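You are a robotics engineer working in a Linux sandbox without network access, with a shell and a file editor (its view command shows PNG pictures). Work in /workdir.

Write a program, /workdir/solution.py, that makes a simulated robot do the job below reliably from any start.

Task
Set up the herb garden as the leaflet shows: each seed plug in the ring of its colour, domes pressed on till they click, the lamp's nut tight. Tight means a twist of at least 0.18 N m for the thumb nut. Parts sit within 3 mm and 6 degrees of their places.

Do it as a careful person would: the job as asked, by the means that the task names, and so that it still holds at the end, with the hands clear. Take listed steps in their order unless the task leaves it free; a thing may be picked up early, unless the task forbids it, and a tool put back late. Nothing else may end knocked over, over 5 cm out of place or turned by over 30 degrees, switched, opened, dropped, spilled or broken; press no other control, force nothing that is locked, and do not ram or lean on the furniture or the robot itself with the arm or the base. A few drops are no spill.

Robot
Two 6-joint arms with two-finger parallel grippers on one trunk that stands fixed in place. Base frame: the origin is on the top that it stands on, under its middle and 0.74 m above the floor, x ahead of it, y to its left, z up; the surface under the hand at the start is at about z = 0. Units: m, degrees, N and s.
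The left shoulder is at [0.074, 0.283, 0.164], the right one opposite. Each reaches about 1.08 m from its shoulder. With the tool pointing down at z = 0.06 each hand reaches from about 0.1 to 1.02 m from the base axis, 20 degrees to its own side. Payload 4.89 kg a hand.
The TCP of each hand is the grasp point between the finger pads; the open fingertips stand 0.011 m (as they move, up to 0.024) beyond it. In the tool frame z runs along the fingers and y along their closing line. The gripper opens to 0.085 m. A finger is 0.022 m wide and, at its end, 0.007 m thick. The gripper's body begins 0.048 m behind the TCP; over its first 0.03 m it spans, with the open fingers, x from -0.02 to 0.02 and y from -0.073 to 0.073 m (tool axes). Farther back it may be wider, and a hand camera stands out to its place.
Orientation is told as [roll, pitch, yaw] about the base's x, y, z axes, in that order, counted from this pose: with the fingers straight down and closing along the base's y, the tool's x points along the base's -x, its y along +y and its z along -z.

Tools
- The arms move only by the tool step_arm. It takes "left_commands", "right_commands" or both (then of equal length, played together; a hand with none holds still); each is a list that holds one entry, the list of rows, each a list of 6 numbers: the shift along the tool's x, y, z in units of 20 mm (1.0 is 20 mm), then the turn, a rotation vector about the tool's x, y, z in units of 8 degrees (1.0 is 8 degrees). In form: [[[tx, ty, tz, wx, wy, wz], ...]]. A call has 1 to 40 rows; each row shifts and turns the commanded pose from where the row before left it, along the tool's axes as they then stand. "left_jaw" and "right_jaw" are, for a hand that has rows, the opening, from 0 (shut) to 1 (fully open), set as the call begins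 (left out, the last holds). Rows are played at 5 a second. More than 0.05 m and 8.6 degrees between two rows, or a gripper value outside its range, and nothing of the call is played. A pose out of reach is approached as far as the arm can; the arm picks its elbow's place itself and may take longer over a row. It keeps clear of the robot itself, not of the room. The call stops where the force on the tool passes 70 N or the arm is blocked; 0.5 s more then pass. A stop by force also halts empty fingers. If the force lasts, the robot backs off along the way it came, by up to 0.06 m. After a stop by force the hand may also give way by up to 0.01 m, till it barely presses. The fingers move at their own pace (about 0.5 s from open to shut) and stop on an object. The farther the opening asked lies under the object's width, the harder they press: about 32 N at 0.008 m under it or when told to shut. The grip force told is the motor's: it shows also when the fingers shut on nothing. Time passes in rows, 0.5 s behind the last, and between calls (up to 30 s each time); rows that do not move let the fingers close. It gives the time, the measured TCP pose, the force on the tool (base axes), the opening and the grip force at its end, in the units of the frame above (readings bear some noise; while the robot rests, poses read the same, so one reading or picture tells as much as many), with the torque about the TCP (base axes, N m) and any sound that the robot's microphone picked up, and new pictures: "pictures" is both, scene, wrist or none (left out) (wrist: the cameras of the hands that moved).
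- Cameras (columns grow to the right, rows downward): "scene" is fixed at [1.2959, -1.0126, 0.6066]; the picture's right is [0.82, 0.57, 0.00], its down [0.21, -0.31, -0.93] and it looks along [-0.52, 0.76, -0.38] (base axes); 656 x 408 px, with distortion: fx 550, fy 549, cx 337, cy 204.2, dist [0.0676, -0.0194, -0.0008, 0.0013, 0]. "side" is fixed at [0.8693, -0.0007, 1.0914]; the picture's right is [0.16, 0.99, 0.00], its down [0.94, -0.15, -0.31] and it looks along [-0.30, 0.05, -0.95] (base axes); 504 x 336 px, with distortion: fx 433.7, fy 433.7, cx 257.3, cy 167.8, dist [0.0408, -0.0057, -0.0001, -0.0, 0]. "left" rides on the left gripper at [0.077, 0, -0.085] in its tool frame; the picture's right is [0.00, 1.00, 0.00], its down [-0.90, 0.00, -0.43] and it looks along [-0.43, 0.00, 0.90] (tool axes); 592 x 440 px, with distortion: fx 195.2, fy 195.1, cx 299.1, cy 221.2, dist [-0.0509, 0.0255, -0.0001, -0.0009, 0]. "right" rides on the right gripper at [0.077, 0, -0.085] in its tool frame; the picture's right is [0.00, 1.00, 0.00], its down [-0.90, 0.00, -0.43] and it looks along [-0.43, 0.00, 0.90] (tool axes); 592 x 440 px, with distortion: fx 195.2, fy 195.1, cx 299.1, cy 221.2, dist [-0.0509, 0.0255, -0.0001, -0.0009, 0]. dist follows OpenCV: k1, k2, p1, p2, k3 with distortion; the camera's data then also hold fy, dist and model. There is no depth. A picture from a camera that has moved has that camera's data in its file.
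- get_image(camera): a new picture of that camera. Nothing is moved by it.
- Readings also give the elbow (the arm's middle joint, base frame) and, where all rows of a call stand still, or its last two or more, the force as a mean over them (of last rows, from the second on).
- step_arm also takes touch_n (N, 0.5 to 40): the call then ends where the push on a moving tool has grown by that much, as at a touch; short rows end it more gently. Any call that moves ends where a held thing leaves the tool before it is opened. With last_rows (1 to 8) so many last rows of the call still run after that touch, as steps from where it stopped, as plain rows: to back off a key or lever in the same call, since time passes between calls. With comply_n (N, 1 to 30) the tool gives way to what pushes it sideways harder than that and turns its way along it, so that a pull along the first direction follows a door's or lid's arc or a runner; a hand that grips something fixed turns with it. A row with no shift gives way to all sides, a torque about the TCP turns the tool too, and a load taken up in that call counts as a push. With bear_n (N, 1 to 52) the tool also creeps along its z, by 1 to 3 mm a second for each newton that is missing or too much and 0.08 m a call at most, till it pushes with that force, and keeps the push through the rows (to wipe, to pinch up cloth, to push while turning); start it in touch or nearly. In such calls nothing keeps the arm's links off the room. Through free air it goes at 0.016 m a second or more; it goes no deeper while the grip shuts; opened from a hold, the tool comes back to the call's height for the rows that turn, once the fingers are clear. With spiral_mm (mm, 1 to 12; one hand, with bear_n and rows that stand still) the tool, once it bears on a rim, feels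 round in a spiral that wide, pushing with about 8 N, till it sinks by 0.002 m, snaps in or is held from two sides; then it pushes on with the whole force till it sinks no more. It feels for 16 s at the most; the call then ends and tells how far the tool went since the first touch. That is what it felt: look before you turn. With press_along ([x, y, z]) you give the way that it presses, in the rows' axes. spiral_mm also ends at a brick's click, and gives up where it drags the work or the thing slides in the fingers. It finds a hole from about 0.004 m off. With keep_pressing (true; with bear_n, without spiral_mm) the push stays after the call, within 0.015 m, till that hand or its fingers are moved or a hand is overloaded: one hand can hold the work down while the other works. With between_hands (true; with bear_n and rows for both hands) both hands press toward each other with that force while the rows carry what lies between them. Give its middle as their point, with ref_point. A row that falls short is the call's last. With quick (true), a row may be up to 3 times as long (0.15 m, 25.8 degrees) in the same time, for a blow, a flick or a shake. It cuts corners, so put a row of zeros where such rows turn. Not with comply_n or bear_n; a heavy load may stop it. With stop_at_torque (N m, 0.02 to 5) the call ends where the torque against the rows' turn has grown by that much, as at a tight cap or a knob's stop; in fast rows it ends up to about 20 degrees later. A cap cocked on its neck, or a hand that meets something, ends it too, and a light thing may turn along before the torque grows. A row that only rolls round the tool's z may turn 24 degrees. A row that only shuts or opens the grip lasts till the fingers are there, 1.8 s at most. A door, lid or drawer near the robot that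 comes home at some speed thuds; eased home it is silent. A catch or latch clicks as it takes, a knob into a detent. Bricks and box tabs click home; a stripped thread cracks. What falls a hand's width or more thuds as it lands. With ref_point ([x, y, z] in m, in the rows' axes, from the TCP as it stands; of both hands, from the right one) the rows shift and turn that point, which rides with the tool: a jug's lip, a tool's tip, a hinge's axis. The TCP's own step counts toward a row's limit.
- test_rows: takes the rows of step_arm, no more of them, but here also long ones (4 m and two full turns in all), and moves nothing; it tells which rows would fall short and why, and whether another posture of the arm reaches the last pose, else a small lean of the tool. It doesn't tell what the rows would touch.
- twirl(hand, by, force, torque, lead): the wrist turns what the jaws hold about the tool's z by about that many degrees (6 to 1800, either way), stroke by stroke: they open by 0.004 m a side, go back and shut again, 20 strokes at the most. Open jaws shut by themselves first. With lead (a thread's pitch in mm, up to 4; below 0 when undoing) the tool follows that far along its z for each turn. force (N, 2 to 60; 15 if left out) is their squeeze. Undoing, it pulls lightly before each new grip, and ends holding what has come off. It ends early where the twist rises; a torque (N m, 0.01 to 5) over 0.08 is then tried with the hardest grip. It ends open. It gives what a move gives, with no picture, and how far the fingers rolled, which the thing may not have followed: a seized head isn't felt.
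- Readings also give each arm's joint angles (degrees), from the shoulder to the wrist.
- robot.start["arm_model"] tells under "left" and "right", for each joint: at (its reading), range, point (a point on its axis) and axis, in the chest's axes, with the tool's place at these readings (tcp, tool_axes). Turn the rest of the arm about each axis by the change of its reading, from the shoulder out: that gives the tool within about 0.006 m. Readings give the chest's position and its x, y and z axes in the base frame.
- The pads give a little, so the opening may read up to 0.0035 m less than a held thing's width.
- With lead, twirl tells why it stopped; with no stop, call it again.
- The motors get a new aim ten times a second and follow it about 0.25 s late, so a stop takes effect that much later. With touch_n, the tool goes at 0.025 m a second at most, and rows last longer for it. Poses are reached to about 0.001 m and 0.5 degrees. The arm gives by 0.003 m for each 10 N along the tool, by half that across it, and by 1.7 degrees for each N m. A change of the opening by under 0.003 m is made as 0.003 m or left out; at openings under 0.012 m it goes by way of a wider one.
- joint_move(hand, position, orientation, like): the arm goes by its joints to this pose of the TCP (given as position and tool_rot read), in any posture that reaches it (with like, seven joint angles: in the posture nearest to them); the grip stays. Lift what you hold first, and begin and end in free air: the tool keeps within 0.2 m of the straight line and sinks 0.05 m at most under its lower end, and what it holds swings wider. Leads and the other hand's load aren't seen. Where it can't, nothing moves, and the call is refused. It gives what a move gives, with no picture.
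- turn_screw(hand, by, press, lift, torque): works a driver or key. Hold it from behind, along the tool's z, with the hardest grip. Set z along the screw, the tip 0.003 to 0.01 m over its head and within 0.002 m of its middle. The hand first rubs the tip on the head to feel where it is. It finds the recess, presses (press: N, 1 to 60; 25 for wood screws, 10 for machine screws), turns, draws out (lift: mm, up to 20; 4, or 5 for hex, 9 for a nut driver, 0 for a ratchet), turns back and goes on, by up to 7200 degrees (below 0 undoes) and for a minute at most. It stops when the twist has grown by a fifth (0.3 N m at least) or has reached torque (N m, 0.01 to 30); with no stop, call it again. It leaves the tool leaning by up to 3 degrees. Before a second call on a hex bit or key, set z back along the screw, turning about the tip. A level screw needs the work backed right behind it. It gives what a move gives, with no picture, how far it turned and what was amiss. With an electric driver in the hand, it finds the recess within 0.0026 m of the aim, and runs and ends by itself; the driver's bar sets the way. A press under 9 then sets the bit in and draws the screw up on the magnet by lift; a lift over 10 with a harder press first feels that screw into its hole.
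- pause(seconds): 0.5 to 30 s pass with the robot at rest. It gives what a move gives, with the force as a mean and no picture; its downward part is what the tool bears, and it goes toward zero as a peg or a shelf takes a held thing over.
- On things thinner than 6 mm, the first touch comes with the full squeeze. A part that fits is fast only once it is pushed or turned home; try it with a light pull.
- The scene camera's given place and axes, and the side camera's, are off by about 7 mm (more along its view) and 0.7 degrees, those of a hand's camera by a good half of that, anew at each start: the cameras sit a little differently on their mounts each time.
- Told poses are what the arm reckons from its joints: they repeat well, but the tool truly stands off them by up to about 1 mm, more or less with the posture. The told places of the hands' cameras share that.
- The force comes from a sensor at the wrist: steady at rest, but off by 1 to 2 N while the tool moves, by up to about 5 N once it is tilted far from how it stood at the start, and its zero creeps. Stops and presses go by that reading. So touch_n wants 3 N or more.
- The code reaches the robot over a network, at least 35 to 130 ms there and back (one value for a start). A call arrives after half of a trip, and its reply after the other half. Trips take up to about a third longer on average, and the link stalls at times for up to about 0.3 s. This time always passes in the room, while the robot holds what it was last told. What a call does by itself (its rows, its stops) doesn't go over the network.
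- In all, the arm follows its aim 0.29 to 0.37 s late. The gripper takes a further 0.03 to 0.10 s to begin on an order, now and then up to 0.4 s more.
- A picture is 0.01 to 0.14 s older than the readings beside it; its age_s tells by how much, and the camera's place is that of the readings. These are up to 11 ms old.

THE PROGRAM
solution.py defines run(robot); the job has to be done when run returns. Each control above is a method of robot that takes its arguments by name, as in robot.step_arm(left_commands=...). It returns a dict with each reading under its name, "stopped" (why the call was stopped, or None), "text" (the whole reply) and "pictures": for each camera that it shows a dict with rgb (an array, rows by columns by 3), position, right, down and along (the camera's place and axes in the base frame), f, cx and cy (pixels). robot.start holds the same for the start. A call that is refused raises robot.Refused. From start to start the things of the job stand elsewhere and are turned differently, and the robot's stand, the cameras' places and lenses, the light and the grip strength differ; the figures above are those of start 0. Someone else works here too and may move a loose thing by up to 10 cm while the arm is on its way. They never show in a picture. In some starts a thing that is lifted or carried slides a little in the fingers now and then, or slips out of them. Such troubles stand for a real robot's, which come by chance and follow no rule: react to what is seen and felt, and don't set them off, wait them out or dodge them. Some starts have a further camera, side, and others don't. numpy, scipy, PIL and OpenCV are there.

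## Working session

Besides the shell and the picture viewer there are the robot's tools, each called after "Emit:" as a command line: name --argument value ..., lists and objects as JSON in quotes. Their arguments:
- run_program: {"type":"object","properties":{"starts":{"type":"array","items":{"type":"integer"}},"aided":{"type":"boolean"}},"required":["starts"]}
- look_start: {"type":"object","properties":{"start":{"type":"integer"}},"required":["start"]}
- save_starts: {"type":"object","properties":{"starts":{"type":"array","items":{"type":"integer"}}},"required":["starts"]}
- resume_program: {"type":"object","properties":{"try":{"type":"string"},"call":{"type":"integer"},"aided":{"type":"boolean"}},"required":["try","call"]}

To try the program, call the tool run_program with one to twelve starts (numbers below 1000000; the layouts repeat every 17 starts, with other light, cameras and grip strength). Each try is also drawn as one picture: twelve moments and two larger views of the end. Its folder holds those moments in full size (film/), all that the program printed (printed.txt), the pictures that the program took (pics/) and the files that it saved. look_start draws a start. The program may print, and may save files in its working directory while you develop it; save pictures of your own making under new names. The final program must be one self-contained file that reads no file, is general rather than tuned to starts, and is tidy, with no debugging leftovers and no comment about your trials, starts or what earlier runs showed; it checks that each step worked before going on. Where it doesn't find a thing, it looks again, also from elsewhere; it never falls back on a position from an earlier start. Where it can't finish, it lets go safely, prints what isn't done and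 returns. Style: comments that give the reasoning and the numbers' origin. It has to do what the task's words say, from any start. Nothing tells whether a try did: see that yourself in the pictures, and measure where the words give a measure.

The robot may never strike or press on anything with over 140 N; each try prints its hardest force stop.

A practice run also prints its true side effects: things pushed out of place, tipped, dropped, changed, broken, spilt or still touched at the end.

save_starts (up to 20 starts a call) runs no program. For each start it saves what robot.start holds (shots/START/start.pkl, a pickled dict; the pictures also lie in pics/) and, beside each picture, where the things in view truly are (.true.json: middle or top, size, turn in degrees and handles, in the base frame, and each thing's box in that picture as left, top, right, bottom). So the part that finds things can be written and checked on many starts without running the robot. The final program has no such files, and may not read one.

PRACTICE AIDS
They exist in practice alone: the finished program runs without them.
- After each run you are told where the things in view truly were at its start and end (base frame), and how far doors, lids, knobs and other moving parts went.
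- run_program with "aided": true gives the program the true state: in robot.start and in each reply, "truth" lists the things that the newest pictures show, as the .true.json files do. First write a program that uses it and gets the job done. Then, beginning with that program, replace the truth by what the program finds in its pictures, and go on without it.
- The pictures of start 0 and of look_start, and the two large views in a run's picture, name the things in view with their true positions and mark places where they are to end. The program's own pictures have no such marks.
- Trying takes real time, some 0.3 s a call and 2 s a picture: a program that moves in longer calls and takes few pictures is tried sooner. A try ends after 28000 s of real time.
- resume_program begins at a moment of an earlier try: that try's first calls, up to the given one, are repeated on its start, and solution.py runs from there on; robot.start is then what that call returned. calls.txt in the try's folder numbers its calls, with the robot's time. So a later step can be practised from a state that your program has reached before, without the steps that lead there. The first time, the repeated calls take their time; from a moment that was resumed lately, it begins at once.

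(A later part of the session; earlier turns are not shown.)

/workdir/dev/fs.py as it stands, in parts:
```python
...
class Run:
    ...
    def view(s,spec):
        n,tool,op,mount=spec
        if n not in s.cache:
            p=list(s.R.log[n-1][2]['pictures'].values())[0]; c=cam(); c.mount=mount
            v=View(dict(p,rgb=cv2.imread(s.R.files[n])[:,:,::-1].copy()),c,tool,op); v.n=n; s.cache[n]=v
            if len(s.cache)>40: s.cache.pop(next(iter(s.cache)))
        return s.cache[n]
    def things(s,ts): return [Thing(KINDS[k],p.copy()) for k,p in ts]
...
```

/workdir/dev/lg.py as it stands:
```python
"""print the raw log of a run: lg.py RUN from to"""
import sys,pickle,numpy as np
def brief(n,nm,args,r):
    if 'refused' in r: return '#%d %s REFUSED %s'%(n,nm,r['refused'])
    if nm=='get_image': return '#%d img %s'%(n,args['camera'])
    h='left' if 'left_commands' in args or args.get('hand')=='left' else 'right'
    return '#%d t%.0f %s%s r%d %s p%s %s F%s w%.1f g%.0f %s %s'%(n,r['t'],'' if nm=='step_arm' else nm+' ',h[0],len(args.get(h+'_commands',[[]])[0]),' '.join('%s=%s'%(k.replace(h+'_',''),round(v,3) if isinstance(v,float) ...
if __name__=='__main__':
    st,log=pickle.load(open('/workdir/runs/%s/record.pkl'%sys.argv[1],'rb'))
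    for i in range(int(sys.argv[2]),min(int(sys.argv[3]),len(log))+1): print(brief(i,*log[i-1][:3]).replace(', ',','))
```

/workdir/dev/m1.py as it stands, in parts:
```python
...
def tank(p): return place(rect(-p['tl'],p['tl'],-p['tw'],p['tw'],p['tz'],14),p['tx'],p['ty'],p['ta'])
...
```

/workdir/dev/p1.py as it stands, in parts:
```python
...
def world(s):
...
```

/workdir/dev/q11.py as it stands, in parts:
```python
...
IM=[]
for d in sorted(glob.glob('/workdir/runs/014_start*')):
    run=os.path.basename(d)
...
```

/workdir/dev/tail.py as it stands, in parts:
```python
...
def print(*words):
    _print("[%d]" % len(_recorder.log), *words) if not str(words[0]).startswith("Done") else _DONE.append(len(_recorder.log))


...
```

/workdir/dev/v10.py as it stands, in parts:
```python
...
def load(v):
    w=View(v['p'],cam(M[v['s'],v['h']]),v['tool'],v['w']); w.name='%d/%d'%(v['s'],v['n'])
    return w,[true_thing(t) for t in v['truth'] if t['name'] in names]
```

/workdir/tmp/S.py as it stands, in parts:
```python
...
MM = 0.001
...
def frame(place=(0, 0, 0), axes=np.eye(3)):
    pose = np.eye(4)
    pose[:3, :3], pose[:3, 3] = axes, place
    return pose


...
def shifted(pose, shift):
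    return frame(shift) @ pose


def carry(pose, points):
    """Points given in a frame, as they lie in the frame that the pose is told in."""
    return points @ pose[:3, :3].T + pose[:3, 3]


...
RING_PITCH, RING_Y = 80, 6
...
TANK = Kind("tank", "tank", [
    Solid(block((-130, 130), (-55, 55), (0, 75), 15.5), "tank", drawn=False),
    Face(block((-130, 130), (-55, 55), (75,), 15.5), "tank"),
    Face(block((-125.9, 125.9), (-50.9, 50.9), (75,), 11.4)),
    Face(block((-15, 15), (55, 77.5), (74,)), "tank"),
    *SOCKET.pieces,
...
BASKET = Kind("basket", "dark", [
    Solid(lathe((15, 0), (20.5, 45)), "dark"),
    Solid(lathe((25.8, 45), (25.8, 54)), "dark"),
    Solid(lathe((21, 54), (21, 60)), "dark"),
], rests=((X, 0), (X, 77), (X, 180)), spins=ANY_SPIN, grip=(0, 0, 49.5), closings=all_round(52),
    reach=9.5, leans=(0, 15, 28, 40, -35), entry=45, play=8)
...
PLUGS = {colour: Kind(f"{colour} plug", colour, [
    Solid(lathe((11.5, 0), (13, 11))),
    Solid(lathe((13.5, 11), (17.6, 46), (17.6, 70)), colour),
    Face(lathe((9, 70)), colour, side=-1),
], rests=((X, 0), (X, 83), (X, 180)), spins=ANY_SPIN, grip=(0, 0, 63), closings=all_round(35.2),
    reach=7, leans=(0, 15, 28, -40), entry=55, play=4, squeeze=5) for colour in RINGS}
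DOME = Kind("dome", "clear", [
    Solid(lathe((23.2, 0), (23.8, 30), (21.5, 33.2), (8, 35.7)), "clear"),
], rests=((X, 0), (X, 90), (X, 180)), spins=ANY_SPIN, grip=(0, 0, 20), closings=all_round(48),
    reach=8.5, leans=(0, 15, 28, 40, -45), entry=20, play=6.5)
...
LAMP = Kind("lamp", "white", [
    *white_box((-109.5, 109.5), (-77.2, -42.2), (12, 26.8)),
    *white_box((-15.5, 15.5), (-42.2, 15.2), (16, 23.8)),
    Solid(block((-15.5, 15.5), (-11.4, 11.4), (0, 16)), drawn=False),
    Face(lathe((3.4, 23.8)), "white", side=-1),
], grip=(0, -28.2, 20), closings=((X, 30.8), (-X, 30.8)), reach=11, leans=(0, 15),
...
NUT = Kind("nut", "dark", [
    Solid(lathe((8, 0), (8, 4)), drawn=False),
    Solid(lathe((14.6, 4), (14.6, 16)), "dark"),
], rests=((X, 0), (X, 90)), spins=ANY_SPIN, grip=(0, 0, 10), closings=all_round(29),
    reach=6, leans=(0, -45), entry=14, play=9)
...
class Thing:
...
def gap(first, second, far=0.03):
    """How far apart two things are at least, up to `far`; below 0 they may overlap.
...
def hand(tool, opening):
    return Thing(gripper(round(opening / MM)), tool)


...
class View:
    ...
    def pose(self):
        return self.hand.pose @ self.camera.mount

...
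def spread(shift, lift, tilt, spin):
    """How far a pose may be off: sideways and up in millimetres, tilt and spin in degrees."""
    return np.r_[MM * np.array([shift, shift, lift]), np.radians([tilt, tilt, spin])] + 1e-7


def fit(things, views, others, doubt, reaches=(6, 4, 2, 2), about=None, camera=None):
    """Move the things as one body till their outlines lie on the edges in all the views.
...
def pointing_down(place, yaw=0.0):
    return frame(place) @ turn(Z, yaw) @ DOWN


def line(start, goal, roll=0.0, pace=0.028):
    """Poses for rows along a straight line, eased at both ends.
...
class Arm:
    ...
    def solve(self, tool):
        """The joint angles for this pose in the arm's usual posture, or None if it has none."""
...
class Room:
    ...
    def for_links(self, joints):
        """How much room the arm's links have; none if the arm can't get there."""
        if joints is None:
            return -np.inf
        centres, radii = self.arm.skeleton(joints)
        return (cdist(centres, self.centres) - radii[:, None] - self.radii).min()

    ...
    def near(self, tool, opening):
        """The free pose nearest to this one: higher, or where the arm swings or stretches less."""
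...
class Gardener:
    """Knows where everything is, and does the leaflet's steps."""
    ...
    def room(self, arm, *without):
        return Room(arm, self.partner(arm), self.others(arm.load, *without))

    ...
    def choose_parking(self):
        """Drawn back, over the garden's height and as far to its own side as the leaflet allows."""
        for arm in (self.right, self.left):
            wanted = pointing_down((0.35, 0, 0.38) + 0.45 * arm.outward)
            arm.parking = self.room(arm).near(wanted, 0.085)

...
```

```bash
cd /workdir/dev && python3 sl.py 014_start9 014_start20 014_start7 014_start14 | cut -c1-150
```

```text
014_start9
   #55 planting deck g35: [0 0 2 t4] [1 0 3 t1] 
   #72 net basket g36: [0 -1 1 t0] [0 -1 1 t0] 
   #90 net basket g35: [0 0 0 t0] [0 0 1 t1] 
   #109 net basket g36: [0 0 -6 t0] [0 0 -6 t12] [0 0 -6 t20] [0 0 -6 t20] [0 0 -7 t21] [0 0 -7 t21] [0 0 -6 t21] [0 0 -6 t21] [1 0 -6 t21] 
   #180 net basket g35: [1 1 1 t0] [0 1 1 t0] 
   #198 basil seed plug g24: [0 0 0 t1] [1 0 0 t1] 
   #217 chive seed plug g21: [-1 -1 0 t1] [0 -1 -1 t1] 
   #237 catnip seed plug g23: [0 0 0 t0] [-1 0 0 t0] 
   #255 clear dome g36: [1 0 0 t0] [1 1 0 t0] 
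   #275 clear dome g36: [0 -1 0 t0] [0 -1 0 t0] 
   #295 clear dome g36: [0 0 -1 t0] [0 0 0 t0] 
   #318 lamp post g36: [0 -1 0 t0] [-1 -1 -1 t1] [0 -1 0 t1] [0 -1 0 t1] [0 -2 0 t0] [0 -1 0 t2] [-1 -1 0 t1] [-1 -2 -1 t1] [0 -2 0 t1] 
   #387 lamp post g36: [0 -1 0 t0] [0 0 0 t0] [0 0 1 t1] [0 0 0 t1] [0 0 0 t1] [1 -1 0 t2] [-1 -1 0 t1] [0 0 1 t1] [0 0 0 t1] 
   #456 lamp post g36: LOST
   #469 lamp post g35: [0 -1 2 t2] [0 -1 3 t3] [-1 0 3 t2] [-1 0 3 t2] [-1 -1 3 t3] [-1 -1 3 t3] [0 -1 3 t4] [-1 -1 3 t5] [-1 -1 3 t1] 
   #539 grow lamp g36: [-1 0 0 t0] [0 -1 0 t0] 
   #556 thumb nut g36: [0 0 0 t0] [0 0 0 t0] 
014_start20
   #54 planting deck g38: [1 0 3 t4] [1 0 3 t1] 
   #71 net basket g38: [0 0 1 t0] [0 -1 1 t1] 
   #88 net basket g38: [0 0 0 t0] [0 -1 0 t1] 
   #105 net basket g38: [0 -1 1 t0] [1 0 1 t1] 
   #125 basil seed plug g18: [1 0 0 t1] [0 0 -1 t0] 
   #143 chive seed plug g19: [0 0 -1 t0] [0 0 0 t1] 
   #160 catnip seed plug g18: [0 1 0 t1] [0 1 0 t1] 
   #179 clear dome g38: [0 0 0 t0] [0 0 0 t0] 
   #200 clear dome g38: [0 0 0 t0] [-1 0 0 t0] 
   #219 clear dome g37: [0 0 0 t0] [0 1 0 t0] 
   #239 lamp post g38: [-3 2 3 t5] [-3 2 2 t4] [-3 1 3 t0] [-3 1 3 t1] [-3 2 3 t1] 
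   #285 grow lamp g38: [1 1 1 t4] [1 1 1 t1] 
   #303 thumb nut g38: [0 1 0 t0] [0 1 0 t0] [0 0 -1 t0] 
014_start7
   #55 planting deck g37: [1 0 1 t0] [1 0 0 t0] 
   #72 net basket g37: [0 0 0 t0] [0 0 1 t1] 
   #89 net basket g36: [0 1 0 t0] [-1 1 0 t1] 
   #107 net basket g37: [1 1 0 t0] [1 1 1 t1] 
   #126 basil seed plug g18: [0 0 0 t1] [0 0 0 t1] 
   #145 chive seed plug g17: [0 1 0 t1] [0 0 0 t1] 
   #162 catnip seed plug g18: [0 0 0 t1] [0 0 0 t1] 
   #182 clear dome g36: [0 2 0 t0] [0 2 0 t0] 
   #203 clear dome g37: [0 1 0 t0] [0 1 0 t0] 
   #222 clear dome g37: [-1 2 0 t0] [-1 2 -1 t0] 
   #246 lamp post g37: [0 1 0 t0] [1 1 0 t1] [0 1 0 t1] [1 1 1 t1] [0 1 1 t0] [0 1 0 t0] [0 1 1 t0] [0 1 1 t1] [0 1 1 t1] 
   #323 grow lamp g37: [0 0 -1 t0] [1 0 1 t0] 
   #341 thumb nut g36: [0 2 0 t0] [0 1 0 t0] 
014_start14
   #54 planting deck g32: [2 1 3 t5] [2 1 3 t3] [1 1 3 t1] [1 0 2 t0] 
   #87 net basket g31: [0 0 -5 t1] [0 -1 -4 t1] 
   #104 net basket g31: [1 -1 0 t2] [0 -1 1 t2] 
   #121 net basket g32: [0 -1 0 t2] [1 -1 0 t1] 
   #139 basil seed plug g18: [0 -1 -1 t1] [-1 -1 0 t1] [0 -1 0 t1] 
   #162 chive seed plug g18: [0 0 5 t0] [0 -1 5 t0] 
   #182 catnip seed plug g18: [0 1 0 t1] [1 1 0 t1] 
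   #200 clear dome g31: [1 -1 0 t0] [1 -1 -7 t1] 
   #224 clear dome g31: [0 -1 0 t0] [0 -1 0 t0] 
   #245 clear dome g32: [0 0 0 t0] [0 0 -1 t0] 
   #269 lamp post g32: [2 1 1 t0] [1 1 1 t1] 
   #292 grow lamp g32: [1 1 2 t8] [2 1 2 t2] 
   #313 thumb nut g32: [0 0 0 t0] [0 1 0 t0] 
```

```bash
cd /workdir/dev && python3 fs.py 014_start9 111 111 151,152,206,209,55 2 >/dev/null; python3 lg.py 014_start9 72 76; python3 lg.py 014_start9 90 93; python3 lg.py 014_start9 178 181
```

```text
#72 t198 r r4 jaw=0.0 p[543.7,-410.0,65.9] [-0.2,0.2,-17.1] F[-0.2,0.3,-0.3] w50.2 g36  
#73 t204 r r22  p[653.6,-32.2,175.0] [0.0,0.0,22.4] F[-0.2,0.5,-0.3] w50.2 g36  
#74 img right
#75 t206 r r7  p[582.7,-61.0,156.5] [0.0,-0.3,22.4] F[-0.4,0.6,-0.1] w50.2 g36  
#76 img right
#90 t244 r r4 jaw=0.0 p[548.2,-320.1,65.9] [0.1,0.0,-9.0] F[0.0,0.8,0.1] w51.5 g35  
#91 t249 r r22  p[580.9,-1.8,176.3] [0.0,0.0,22.1] F[0.0,0.7,-0.1] w51.5 g36  
#92 img right
#93 t252 r r7  p[509.0,-30.9,157.7] [0.3,-1.0,22.6] F[-0.4,0.9,0.2] w51.5 g36  
#178 t416 r r3  p[528.7,-236.3,91.4] [0.0,0.0,13.8] F[-0.9,0.4,-0.1] w62.0 g0  
#179 t419 r r11 touch_n=4 p[528.9,-236.2,66.6] [0.0,0.0,13.8] F[-0.6,0.5,0.3] w62.0 g0  
#180 t420 r r4 jaw=0.0 p[528.9,-236.2,66.8] [0.0,0.0,13.6] F[-0.9,0.8,2.4] w50.8 g35  
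#181 t426 r r21  p[496.8,46.2,176.5] [-0.1,0.1,37.3] F[-1.0,0.1,0.5] w50.8 g36  
```

View /workdir/tmp/a.png

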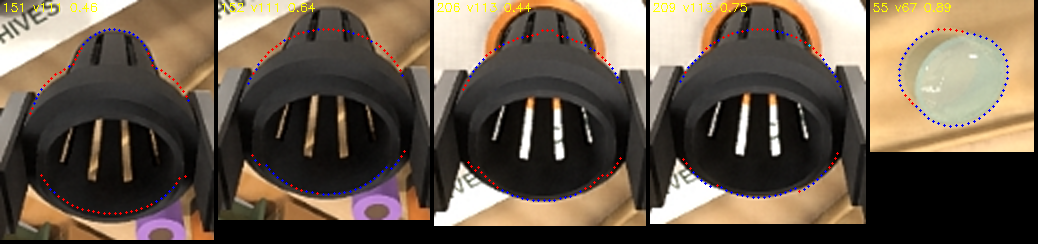

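```bash
cd /workdir/dev && python3 sl.py $(ls ../runs | grep -E '^01[0-4]_') 2>/dev/null | python3 -c "
import sys,re
run=None;n=0
for l in sys.stdin:
    if not l.startswith(' '): run=l.strip(); continue
    n+=1
    m=re.findall(r'\[(-?\d+) (-?\d+) (-?\d+) t(\w+)\]',l)
    if 'LOST' in l or any(abs(int(a))>=3 or abs(int(c))>=4 for a,b,c,t in m): print(run,l.strip()[:140])
print(n)"
```

```text
011_start4 #363 lamp post g36: LOST
011_start4 #466 lamp post g36: [-1 0 3 t4] [-1 0 3 t5] [-1 1 3 t1] [-1 0 4 t1] [-1 1 3 t1] [-1 0 4 t1] [-1 1 3 t1] [-1 0 4 t1] [-1 1 4 t0] [-1 0 4 t1] 
014_start14 #87 net basket g31: [0 0 -5 t1] [0 -1 -4 t1]
014_start14 #162 chive seed plug g18: [0 0 5 t0] [0 -1 5 t0]
014_start14 #200 clear dome g31: [1 -1 0 t0] [1 -1 -7 t1]
014_start20 #239 lamp post g38: [-3 2 3 t5] [-3 2 2 t4] [-3 1 3 t0] [-3 1 3 t1] [-3 2 3 t1]
014_start9 #109 net basket g36: [0 0 -6 t0] [0 0 -6 t12] [0 0 -6 t20] [0 0 -6 t20] [0 0 -7 t21] [0 0 -7 t21] [0 0 -6 t21] [0 0 -6 t21] [1 0 -6 t21]
014_start9 #456 lamp post g36: LOST
293
```

```bash
cd /workdir/dev && python3 fs.py 014_start10 1 26 | cut -c1-200; sed -n 40,70p rp.py; cat q7.py
```

```text
#1 t6 r r25  p[400.1,-180.0,420.1] [-0.1,-0.1,89.8] F[-0.2,-0.8,-0.1] w85.2 g0  
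     fit[0] find_leaflet v[2] 1.00 leaflet (293.5 -82.6 0.0) yaw 97.4 tilt 0.0 moved [-2.0, 1.2, 0.0] err [-1.2, 2.0, -1.0] true yaw 97 tilt 0
#3 t10 l r17  p[350.7,449.2,379.4] [0.0,0.0,0.0] F[-0.2,-0.4,0.1] w85.2 g0  
#4 t14 r r17  p[550.1,0.1,300.1] [0.1,0.1,79.9] F[-0.6,-0.6,0.4] w85.2 g0  
#6 t18 r r12  p[591.5,-165.9,270.1] [0.1,0.1,79.9] F[0.1,-0.5,1.0] w85.2 g0  
     fit[1] calibrate v[7] 0.87 tank (540.3 -155.8 -0.0) yaw -12.5 tilt 0.0 moved [-1.7, -1.1, -0.0] err [-1.2, -0.8, -0.5] true yaw -12 tilt 0
#8 t21 r r13  p[501.6,-147.2,130.0] [0.0,0.3,69.9] F[-0.4,0.0,0.3] w85.2 g0  
     fit[2] calibrate v[7, 9] 0.86 tank (544.3 -154.6 -0.0) yaw -12.7 tilt 0.0 moved [4.0, 1.2, -0.0] err [2.8, 0.4, -0.5] true yaw -12 tilt 0
#10 t29 r r36  p[583.0,-163.9,129.9] [0.0,-0.1,-99.8] F[-0.7,-0.4,-0.1] w85.2 g0  
     fit[3] calibrate v[7, 9, 11] 0.80 tank (541.5 -156.0 -0.0) yaw -12.2 tilt 0.0 moved [-2.9, -1.3, 0.0] err [-0.1, -0.9, -0.5] true yaw -12 tilt 0
#12 t33 r r13  p[492.3,-145.6,270.4] [0.1,-0.1,-90.0] F[-0.1,-0.1,1.2] w85.2 g0  
     fit[4] calibrate v[7, 9, 11, 13] 0.80 tank (541.5 -155.9 -0.0) yaw -12.2 tilt 0.0 moved [-0.0, 0.1, 0.0] err [-0.2, -0.8, -0.5] true yaw -12 tilt 0
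#14 t39 r r24  p[349.6,-324.6,380.7] [0.0,0.1,-0.1] F[-0.3,-0.2,-0.3] w85.2 g0  
#15 t44 r r21  p[550.3,-149.3,300.2] [0.1,0.2,80.0] F[0.0,-0.3,0.2] w85.2 g0  
#17 t46 r r7  p[591.7,-165.6,270.2] [0.1,0.2,80.0] F[-0.3,-0.3,0.5] w85.2 g0  
     fit[5] calibrate v[18] 0.85 tank (540.1 -155.9 -0.0) yaw -12.5 tilt 0.0 moved [-2.4, -0.6, -0.0] err [-1.4, -0.8, -0.5] true yaw -12 tilt 0
#19 t50 r r13  p[501.0,-147.0,130.3] [-0.2,0.1,70.3] F[-0.3,-0.2,0.3] w85.2 g0  
     fit[6] calibrate v[18, 20] 0.87 tank (544.5 -155.7 -0.0) yaw -12.8 tilt 0.0 moved [4.4, 0.2, -0.0] err [3.0, -0.6, -0.5] true yaw -12 tilt 0
#21 t58 r r36  p[583.8,-164.1,130.9] [-0.1,-0.1,-99.9] F[-0.5,-0.1,0.0] w85.2 g0  
     fit[7] calibrate v[18, 20, 22] 0.83 tank (541.7 -156.0 -0.0) yaw -12.3 tilt 0.0 moved [-3.0, -0.3, 0.0] err [0.1, -0.9, -0.5] true yaw -12 tilt 0
#23 t61 r r12  p[492.5,-145.0,270.1] [-0.1,-0.1,-90.2] F[0.0,-0.6,0.0] w85.2 g0  
     fit[8] calibrate v[18, 20, 22, 24] 0.83 tank (541.5 -155.9 -0.0) yaw -12.2 tilt 0.0 moved [-0.1, 0.1, -0.0] err [-0.1, -0.8, -0.5] true yaw -12 tilt 0
#25 t67 r r24  p[350.1,-324.5,380.4] [-0.1,0.2,0.1] F[-0.4,0.0,0.0] w85.2 g0  
#26 t72 l r21  p[550.2,149.7,299.9] [0.3,0.0,80.1] F[0.1,0.0,0.6] w85.2 g0  
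def replay(run,upto=None,verbose=True,quiet_search=True):
    R=Replay(run,upto); R.verbose=verbose; fit0,search0,look0,init0=S.fit,S.search,S.Arm.look,S.Arm.__init__; depth=[0]; R.arms=[]; R.views={}
    def fit(things,views,others,doubt,*a,**k):
        before=[replace(t) for t in things]; sure=fit0(things,views,others,doubt,*a,**k)
        if not depth[0]:
            who=sys._getframe(1).f_code.co_name
            FITS.append(dict(who=who,n=R.n,before=before,after=[replace(t) for t in things],views=list(views),others=[replace(t) for t in others],doubt=doubt,a=a,k=k,sure=sure,truth=R.truth))
            if verbose and (who!='forget_moved' or sure<.55): print('  fit[%d] %s v%s %.2f %s moved %s%s%s'%(len(FITS)-1,who,[v.n for v in views],sure,desc(things[0]),np.round((things[0].middle-before[0].middle)*1000,1).tolist(),vs_truth(things[0],R.truth),' mount %s'%mdesc(k['camera']) if k.get('camera') else ''))
        return sure
    def search(kind,view,*a,**k):
        depth[0]+=1; res=search0(kind,view,*a,**k); depth[0]-=1
        if verbose and res: print('  search v%d'%view.n,[desc(t) for t in res[:4]])
        return res
    def look(self): v=look0(self); v.n=R.n; v.opening_=self.opening; R.views[R.n]=v; return v
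    def init(self,*a): init0(self,*a); R.arms.append(self)
    S.fit,S.search,S.Arm.look,S.Arm.__init__=fit,search,look,init
    g0=S.Gardener.__init__
    def ginit(self,r): g0(self,r); R.g=self
    S.Gardener.__init__=ginit
    try: S.run(R)
    except End as e: print(e)
    except Exception: traceback.print_exc()
    S.fit,S.search,S.Arm.look,S.Arm.__init__,S.Gardener.__init__=fit0,search0,look0,init0,g0
    return R
def show(ids,scale=2,crop=True,path='../tmp/a.png',width=1800):
    sheet([overlay(v,FITS[i]['after'],FITS[i]['others'],scale=scale,crop=crop,text='%d v%d %.2f'%(i,v.n,FITS[i]['sure'])) for i in ids for v in FITS[i]['views']],path,width)
if __name__=='__main__':
    R=replay(sys.argv[1],int(sys.argv[2]) if len(sys.argv)>2 and sys.argv[2]!='0' else None)
    if len(sys.argv)>3: show(list(map(int,sys.argv[3].split(','))),scale=float(sys.argv[4]) if len(sys.argv)>4 else 2,crop=len(sys.argv)<=5)
from p1 import *
for s in range(17):
    robot=types.SimpleNamespace(start=pickle.load(open(f'../shots/{s}/start.pkl','rb'))); g=Gardener(robot); W=world(s); g.fixed=[W[-1]]; g.built={'tank':[t for t in W if t.kind is TANK][0]}; g.loose=[t for t in W[:-1] if t.kind is not TANK]
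    miss=g.missing(); g.missing=lambda:[]
    g.laid_out=[replace(t) for t in g.loose]; t0=time.time(); p=g.better_place_for_leaflet(); dt=time.time()-t0
    if p is not None: g.fixed=[Thing(LEAFLET,p)]
    g.choose_parking(); out=[]
    for name,kind,sup,off in STEPS:
        seat=g.seat(g.built[sup],off); P=[t for t in g.loose if t.kind is kind]
        if not P: g.built[name]=Thing(kind,seat); continue
        part=min(P,key=lambda t:t.middle[1])
        if kind in(POST,LAMP,DECK,NUT) or name.startswith('green') and kind is not PLUGS['green']:
            arm=g.arm_for(part.middle); room=g.room(arm,part); cost,gr=room.best_grasp(part,seat)
            if gr is None:
                p2=g.better_place_for_leaflet(); out.append(name+' NONE -> %s'%(None if p2 is None else p2[:2,3].round(3)))
                if p2 is not None: g.fixed=[Thing(LEAFLET,p2)]; g.choose_parking(); room=g.room(arm,part); cost,gr=room.best_grasp(part,seat)
            if gr:
                tool=part.pose@gr.hold; c2,spin=room.best_seat(kind,gr.hold,seat,gr.width+SPARE,tool); t2=seat@turn(Z,spin)@gr.hold
                out.append('%s c%.1f t%d L%d/%d'%(name[-4:],cost,angle(tool[:3,2],-Z),room.for_links(arm.solve(tool))*1000,room.for_links(arm.solve(t2))*1000))
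        part.pose=seat; g.loose.remove(part); g.built[name]=part
    print(s,None if p is None else p[:2,3].round(3),'%.1fs'%dt,len(miss),' | '.join(out))
```

```bash
cd /workdir/dev && cat p1.py | head -30; cat > q12.py <<'EOF'
from p1 import *
s=10
robot=types.SimpleNamespace(start=pickle.load(open(f'../shots/{s}/start.pkl','rb'))); g=Gardener(robot); W=world(s); g.fixed=[W[-1]]; g.built={'tank':[t for t in W if t.kind is TANK][0]}
g.choose_parking(); print(g.right.parking[:3,3],g.left.parking[:3,3])
arm=g.left; arm.tool=arm.aim=arm.parking; tank=g.built['tank']; room=g.room(arm)
goal=room.near(pointing_down(carry(tank.pose,(0.05,0,.27)),80),.085); print(goal[:3,3])
for h in (.38,.45,.55,.65):
    a,b=(shifted(p,(h-p[2,3])*Z) for p in (arm.tool,goal)); f,l=arm.solve(a),arm.solve(b)
    if f is None or l is None: print(h,'none'); continue
    print(h,[(int(room.for_links(arm.solve(p))*1000),int(min(gap(hand(p,.085),t) for t in room.things)*1000)) for p in line(a,b,arm.roll_sign*(l[5]-f[5]))])
EOF
python3 q12.py
```

```text
from t0 import *
names={'herb tank':TANK,'planting deck':DECK,'lamp post':POST,'grow lamp':LAMP,'net basket':BASKET,'basil seed plug':PLUGS['green'],'chive seed plug':PLUGS['purple'],'catnip seed plug':PLUGS['orange'],'clear dome':DOME,'thumb nut':NUT}
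leaf=pickle.load(open('../tmp/leaf3.pkl','rb'))
def world(s):
    T=[]
    for t in json.load(open(f'/workdir/shots/{s}/pics/000_side.true.json'))['things']:
        k=names.get(t['name'])
        if not k: continue
        th=Thing(k,turn(Z,t['yaw']) if k is not POST else turn(Z,t["yaw"]+(90 if abs(np.sin(np.radians(t["yaw"])))>.7 else 0))@turn(X,90))
        if k is POST and th.pose[1,2]<0: th.pose=turn(Z,180)@th.pose
        th.pose[:3,3]=np.r_[np.array(t['centre'][:2])-th.middle[:2],t['foot_top_z'][0]-th.foot]; T.append(th)
    x,y,a=leaf[s]; T.append(Thing(LEAFLET,frame((x,y,0))@turn(Z,a)@frame((0,-.0965,0))))
    return T
if __name__=='__main__':
  for s in map(int,sys.argv[1].split(',')):
    robot=types.SimpleNamespace(start=pickle.load(open(f'../shots/{s}/start.pkl','rb')))
    g=Gardener(robot); W=world(s); g.fixed=[W[-1]]; g.built={'tank':[t for t in W if t.kind is TANK][0]}; g.loose=[t for t in W[:-1] if t.kind is not TANK]
    t0=time.time(); g.choose_parking(); out=['park %s'%[a.parking[:3,3].round(2).tolist() for a in(g.right,g.left)]]
    for name,kind,sup,off in STEPS:
        seat=g.seat(g.built[sup],off)
        P=[t for t in g.loose if t.kind is kind]
        if not P: out.append(name+' MISSING'); g.built[name]=Thing(kind,seat); continue
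        cost,gr,part=min([(*g.room(arm,p).best_grasp(p,seat),p) for p in P for arm in(g.right,g.left)],key=lambda o:o[0])
        if gr is None: out.append(name+' NONE')
        else:
            room=g.room(gr.arm,part); tool=part.pose@gr.hold; c2,spin=room.best_seat(kind,gr.hold,seat,gr.width+SPARE,tool); t2=seat@turn(Z,spin)@gr.hold; j1,j2=gr.arm.solve(tool),gr.arm.solve(t2)
            out.append('%s:%s c%.1f tilt%d j6 %d>%d L%d/%d'%(name[-5:],gr.arm.side[0],cost,angle(tool[:3,2],-Z),j1[5],j2[5],room.for_links(j1)*1000,room.for_links(j2)*1000)+('' if kind.round else ' cam%d'%angle(t2[:3,0]*(1,1,0),seat[:3,1])))
        part.pose=seat; g.loose.remove(part); g.built[name]=part
    print(s,'tank yaw %d'%heading(g.built['tank'].pose),'%.1fs'%(time.time()-t0),' | '.join(out))
[ 0.35  -0.325  0.38 ] [0.35 0.45 0.38]
[ 0.59054854 -0.16549308  0.27      ]
0.38 none
0.45 none
0.55 none
0.65 none
```

```bash
cd /workdir/dev && cat > q13.py <<'EOF'
"""things that moved by themselves (by truth)"""
import pickle,sys,glob,numpy as np
for d in sorted(glob.glob('/workdir/runs/0*_start*/record.pkl')):
    try: st,log=pickle.load(open(d,'rb'))
    except Exception: continue
    if 'truth' not in st: continue
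    T0={}
    for t in st['truth']: T0.setdefault(t['name'],[]).append(t)
    seen=set()
    for i,l in enumerate(log[:400]):
        r=l[2]
        if 'truth' not in r or l[0]!='get_image': continue
        for t in r['truth']:
            if t['name'] not in T0 or 'leaflet' in t['name']: continue
            c=np.array(t['centre']); o=min(T0[t['name']],key=lambda o:np.linalg.norm(c-o['centre'])); dd=c-o['centre']
            if .012<np.linalg.norm(dd[:2])<.13 and abs(dd[2])<.009 and (t['name'],) not in seen:
                seen.add((t['name'],)); print(d.split('/')[3],'#%d'%(i+1),t['name'],o['centre'],o['yaw'],'->',t['centre'],t['yaw'])
EOF
python3 q13.py
```

```text
010_start10 #9 herb tank [0.544, -0.144, 0.038] -12.0 -> [0.566, -0.048, 0.038] -13.0
011_start2 #85 net basket [0.483, -0.41, 0.035] 89.0 -> [0.519, -0.383, 0.035] 90.0
013_start2 #56 net basket [0.486, -0.321, 0.035] 89.0 -> [0.412, -0.339, 0.035] 89.0
014_start16 #9 herb tank [0.524, -0.069, 0.038] 8.0 -> [0.551, -0.126, 0.038] 9.0
014_start29 #54 net basket [0.488, -0.358, 0.035] 87.0 -> [0.509, -0.337, 0.035] 87.0
014_start9 #169 net basket [0.551, -0.23, 0.035] 87.0 -> [0.529, -0.237, 0.035] 84.0
```

```bash
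cd /workdir/dev && cat > q14.py <<'EOF'
"""attempts per step, with offsets in the tank's frame relative to the last one"""
from fs import *
from sl import tool
import glob,os
for d in sorted(glob.glob('/workdir/runs/%s_start*'%sys.argv[1])):
    run=os.path.basename(d)
    try: r=Run(run)
    except Exception as e: continue
    F=r.fits; out=run[4:]+':'
    for kind in sys.argv[2].split(','):
        A=[]
        for i,f in enumerate(F):
            if f['who']!='seat' or len(f['views'])<2: continue
            j=max(j for j in range(i) if F[j]['who']=='trial')
            if kind not in F[j]['after'][0][0]: continue
            tank=[F[j] for j in range(i) if F[j]['who']=='follow_garden'][-1]['after'][0][1]
            n=f['n']
            while n<len(r.R.log) and 'touch_n' not in r.R.log[n][1]: n+=1
            if n>=len(r.R.log): continue
            h='left' if 'left_commands' in r.R.log[n][1] else 'right'; m=n
            while 'touch_n' in r.R.log[m+1][1] or 'bear_n' in r.R.log[m+1][1]: m+=1
            p0,p1=(np.array(r.R.log[k][2][h+'_position']) for k in (n-1,m))
            A.append((n,p0,p1,tank,f['sure']))
        for n,p0,p1,tank,s in A:
            out+=' #%d(%.1f %.1f s%.2f) %.0f'%(n,*((p0-A[-1][2])@tank[:3,:3])[:2]*1000,s,(p0-p1)[2]*1000) if kind in('nut','lamp','post') else ' %.0f'%((p0-p1)[2]*1000)
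        out+=' |'
    print(out)
EOF
python3 q14.py '01[34]' lamp,nut;  python3 q14.py '01[34]' deck,basket,plug,dome
```

```text
start0: #278(-0.6 0.7 s0.00) 46 | #295(-0.1 -0.1 s0.76) 19 |
start1: #275(0.4 -0.7 s0.00) 45 | #292(0.4 0.4 s0.82) 15 |
start12: | |
start13: #267(-0.5 -0.7 s0.00) 46 | #284(-0.5 -0.3 s0.85) 16 |
start2: | |
start3: | |
start4: #268(-0.4 -0.0 s0.00) 45 | #286(-0.3 -0.6 s0.89) 17 |
start5: #279(0.2 -0.0 s0.00) 46 | #297(-0.1 -0.5 s0.81) 16 |
start10: | |
start0: 14 | 45 45 46 | 61 60 61 | 27 27 27 |
start1: 12 | 45 47 46 | 61 61 61 | 26 26 28 |
start12: 14 | 48 47 49 | 62 60 61 | 29 30 30 |
start13: 13 | 45 46 49 | 61 62 61 | 26 27 27 |
start2: 12 | 47 46 47 | 61 61 62 | 27 26 29 |
start3: 13 | 46 46 46 | 61 61 61 | 27 26 27 |
start4: 13 | 46 46 47 | 62 61 61 | 27 26 27 |
start5: 14 | 45 46 46 | 61 61 61 | 26 26 30 |
start10: | | | |
start11: 13 | 47 46 46 | 61 60 60 | 26 26 27 |
start14: 5 4 11 | 46 49 48 | 63 62 62 62 | 35 28 28 |
start15: 13 | 46 48 47 | 62 62 61 | 30 37 31 |
start16: 13 | 47 46 48 | 61 61 61 | 27 26 29 |
start19: 12 | 47 48 47 | 62 62 62 | 27 27 31 |
start20: 13 | 47 46 48 | 60 61 62 | 27 27 27 |
start29: 14 | 46 47 46 | 61 62 62 | 27 27 28 |
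start6: 13 | 47 46 46 | 60 60 60 | 26 27 27 |
start7: 14 | 46 48 47 | 61 60 60 | 27 26 27 |Traceback (most recent call last):
  File "/workdir/dev/q14.py", line 22, in <module>
    p0,p1=(np.array(r.R.log[k][2][h+'_position']) for k in (n-1,m))
    ^^^^^
  File "/workdir/dev/q14.py", line 22, in <genexpr>
    p0,p1=(np.array(r.R.log[k][2][h+'_position']) for k in (n-1,m))
                    ~~~~~~~~~~~~~^^^^^^^^^^^^^^^
KeyError: 'left_position'
Traceback (most recent call last):
  File "/workdir/dev/q14.py", line 22, in <module>
    p0,p1=(np.array(r.R.log[k][2][h+'_position']) for k in (n-1,m))
    ^^^^^
  File "/workdir/dev/q14.py", line 22, in <genexpr>
    p0,p1=(np.array(r.R.log[k][2][h+'_position']) for k in (n-1,m))
                    ~~~~~~~~~~~~~^^^^^^^^^^^^^^^
KeyError: 'right_position'
```

```bash
cd /workdir/dev && sed -i "s/            h='left' if 'left_commands' in r.R.log\[n\]\[1\] else 'right'; m=n/            h='left' if 'left_commands' in r.R.log[n][1] else 'right'; m=n; k0=n-1 if r.R.log[n-1][0]!='get_image' else n-2/; s/for k in (n-1,m))/for k in (k0,m))/" q14.py; python3 q14.py '014' lamp,nut;  python3 q14.py '014' deck,basket,plug,dome | tail -3; python3 fs.py 014_start6 281 298 | grep -v '^#' | cut -c1-200
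```

```text
start10: | |
start11: #290(-0.6 0.3 s0.00) 43 | #308(-0.2 -0.6 s0.96) 9 #313(0.0 -1.1 s0.95) 9 #319(0.1 -0.4 s0.96) 16 |
start14: #299(-1.0 -0.3 s0.00) 44 | #320(-0.5 -0.1 s0.92) 16 |
start15: #285(-0.0 0.2 s0.00) 44 | #302(0.6 -0.2 s0.88) 16 |
start16: #274(-0.2 -0.2 s0.00) 44 | #293(0.6 -1.7 s0.78) 10 #298(-0.1 -1.3 s0.79) 9 #304(-0.3 0.0 s0.75) 16 |
start19: #276(-0.7 -0.2 s0.00) 43 | #293(-0.1 0.2 s0.93) 16 |
start20: #290(0.2 0.1 s0.00) 44 | #308(-0.4 -1.2 s0.85) 10 #316(-0.1 -0.9 s0.83) 16 |
start29: #282(-0.1 -0.3 s0.00) 44 | #301(-0.3 -0.9 s0.92) 10 #307(0.0 -1.3 s0.92) 10 #313(-0.3 -0.0 s0.91) 16 |
start6: #267(0.2 0.4 s0.00) 43 | #285(-0.1 -0.9 s0.90) 9 #292(-0.1 -2.5 s0.85) 8 #298(0.0 -0.6 s0.83) 16 |
start7: #329(-0.7 -0.3 s0.00) 44 | #347(0.2 -0.4 s0.89) 15 |
start8: #274(0.5 -1.2 s0.00) 43 | #293(0.6 -1.0 s0.92) 9 #299(0.5 -0.7 s0.92) 17 |
start9: #544(0.5 -0.8 s0.00) 44 | #561(0.6 -0.3 s0.98) 16 |
start7: 14 | 46 48 47 | 61 60 60 | 27 26 27 |
start8: 13 | 48 46 48 | 62 61 62 | 28 27 28 |
start9: 13 | 46 47 16 15 15 15 15 16 13 16 48 | 63 62 62 | 28 27 30 |
     fit[539] trial v[282] 1.00 nut (596.2 -170.6 277.9) yaw -47.0 tilt 0.2 moved [0.4, -0.4, 1.0] err [0.3, -0.6, -0.1] true yaw 29 tilt 0
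     fit[540] follow_garden v[282] 0.74 tank (513.5 -56.4 0.0) yaw -152.5 tilt 0.0 moved [0.4, 0.3, -0.0] err [0.8, -0.4, -0.5] true yaw -152 tilt 0
     fit[541] seat v[282] 0.93 lamp (542.8 -114.0 215.3) yaw -152.5 tilt 4.3 moved [-0.2, 0.1, -0.0] err [1.1, -0.7, 0.3] true yaw -152 tilt 4
     fit[542] trial v[284] 1.00 nut (543.0 -111.5 259.6) yaw -47.5 tilt 0.2 moved [0.0, -0.0, 0.0] err [1.0, -0.6, -0.4] true yaw 28 tilt 0
     fit[543] follow_garden v[284] 0.76 tank (513.2 -55.5 0.0) yaw -152.5 tilt 0.0 moved [-0.3, 0.8, -0.0] err [0.4, 0.4, -0.5] true yaw -152 tilt 0
     fit[544] seat v[282, 284] 0.90 lamp (542.8 -113.7 216.0) yaw -152.6 tilt 5.7 moved [0.1, -0.2, -0.0] err [1.0, -0.2, 0.3] true yaw -152 tilt 4
     fit[545] trial v[290] 0.95 nut (541.1 -110.8 259.4) yaw -47.5 tilt 0.1 moved [-0.0, -0.0, -0.0] err [1.1, 0.2, -0.6] true yaw 28 tilt 0
     fit[546] follow_garden v[290] 0.74 tank (512.7 -55.4 0.0) yaw -152.5 tilt 0.0 moved [-0.5, 0.2, -0.0] err [-0.0, 0.6, -0.5] true yaw -152 tilt 0
     fit[547] seat v[282, 290] 0.85 lamp (542.4 -113.8 216.2) yaw -152.6 tilt 6.1 moved [0.1, -0.4, -0.0] err [0.6, -0.2, 0.3] true yaw -152 tilt 4
     fit[548] trial v[297] 0.96 nut (540.9 -111.2 260.1) yaw -47.5 tilt 0.1 moved [0.0, 0.0, -0.0] err [0.9, -0.2, 0.1] true yaw 28 tilt 0
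     fit[549] follow_garden v[297] 0.75 tank (512.8 -55.4 0.0) yaw -152.5 tilt 0.0 moved [0.1, -0.0, -0.0] err [0.0, 0.5, -0.5] true yaw -152 tilt 0
     fit[550] seat v[282, 297] 0.83 lamp (542.5 -113.8 216.3) yaw -152.6 tilt 6.1 moved [0.1, -0.4, -0.0] err [0.6, -0.2, 0.3] true yaw -152 tilt 4
```

```bash
cd /workdir/dev && cat > q15.py <<'EOF'
"""sits: agreement for parts that are there, and for the next part that is not"""
from fs import *
import glob,os,collections
pos,neg=collections.defaultdict(list),collections.defaultdict(list)
for d in sorted(glob.glob('/workdir/runs/014_start*')):
    r=Run(os.path.basename(d)); F=r.fits
    for f in F:
        if f['who']!='sits': continue
        t=r.things(f['before'])[0]; v=r.view(f['views'][0]); O=r.things(f['others']); s=replace(t)
        pos[t.kind.name[-4:]].append(fit([s],[v],O,spread(1.5,0,t.kind.wobble,1),about=t.pose))
        nxt={'deck':(BASKET,(0,RING_Y,-24)),'sket':(PLUGS['green'],(0,0,4)),'plug':(DOME,(0,0,50)),'post':(LAMP,(0,0,189)),'lamp':(NUT,(0,0,24))}.get(t.kind.name[-4:])
        if nxt:
            n=Thing(nxt[0],s.pose@frame(MM*np.array(nxt[1])))
            neg[n.kind.name[-4:]].append(fit([n],[v],O+[s],spread(1.5,0,n.kind.wobble,1),about=n.pose))
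for k in pos: print(k,'there',np.sort(pos[k])[:8].round(2),'not there',np.sort(neg[k])[::-1][:8].round(2))
EOF
python3 q15.py
```

```text
deck there [0.88 0.89 0.92 0.94 0.96 0.97 0.97 0.97] not there []
sket there [0.8  0.81 0.83 0.83 0.83 0.86 0.86 0.86] not there [0.3  0.29 0.28 0.27 0.26 0.26 0.25 0.25]
plug there [0.94 0.95 0.95 0.96 0.97 0.97 0.97 0.97] not there [0.17 0.16 0.16 0.16 0.16 0.16 0.15 0.14]
dome there [0.79 0.86 0.87 0.89 0.91 0.92 0.92 0.92] not there [0.38 0.3  0.29 0.29 0.26 0.26 0.25 0.24]
post there [0.62 0.75 0.84 0.92 0.93 0.96 0.97 0.98] not there []
lamp there [0.9  0.91 0.91 0.91 0.92 0.93 0.93 0.94] not there [0.35 0.31 0.31 0.29 0.28 0.27 0.26 0.24]
nut there [0.82 0.86 0.89 0.92 0.92 0.97 0.98 0.98] not there [0.17 0.11 0.09 0.08 0.08 0.06 0.05 0.04]
```

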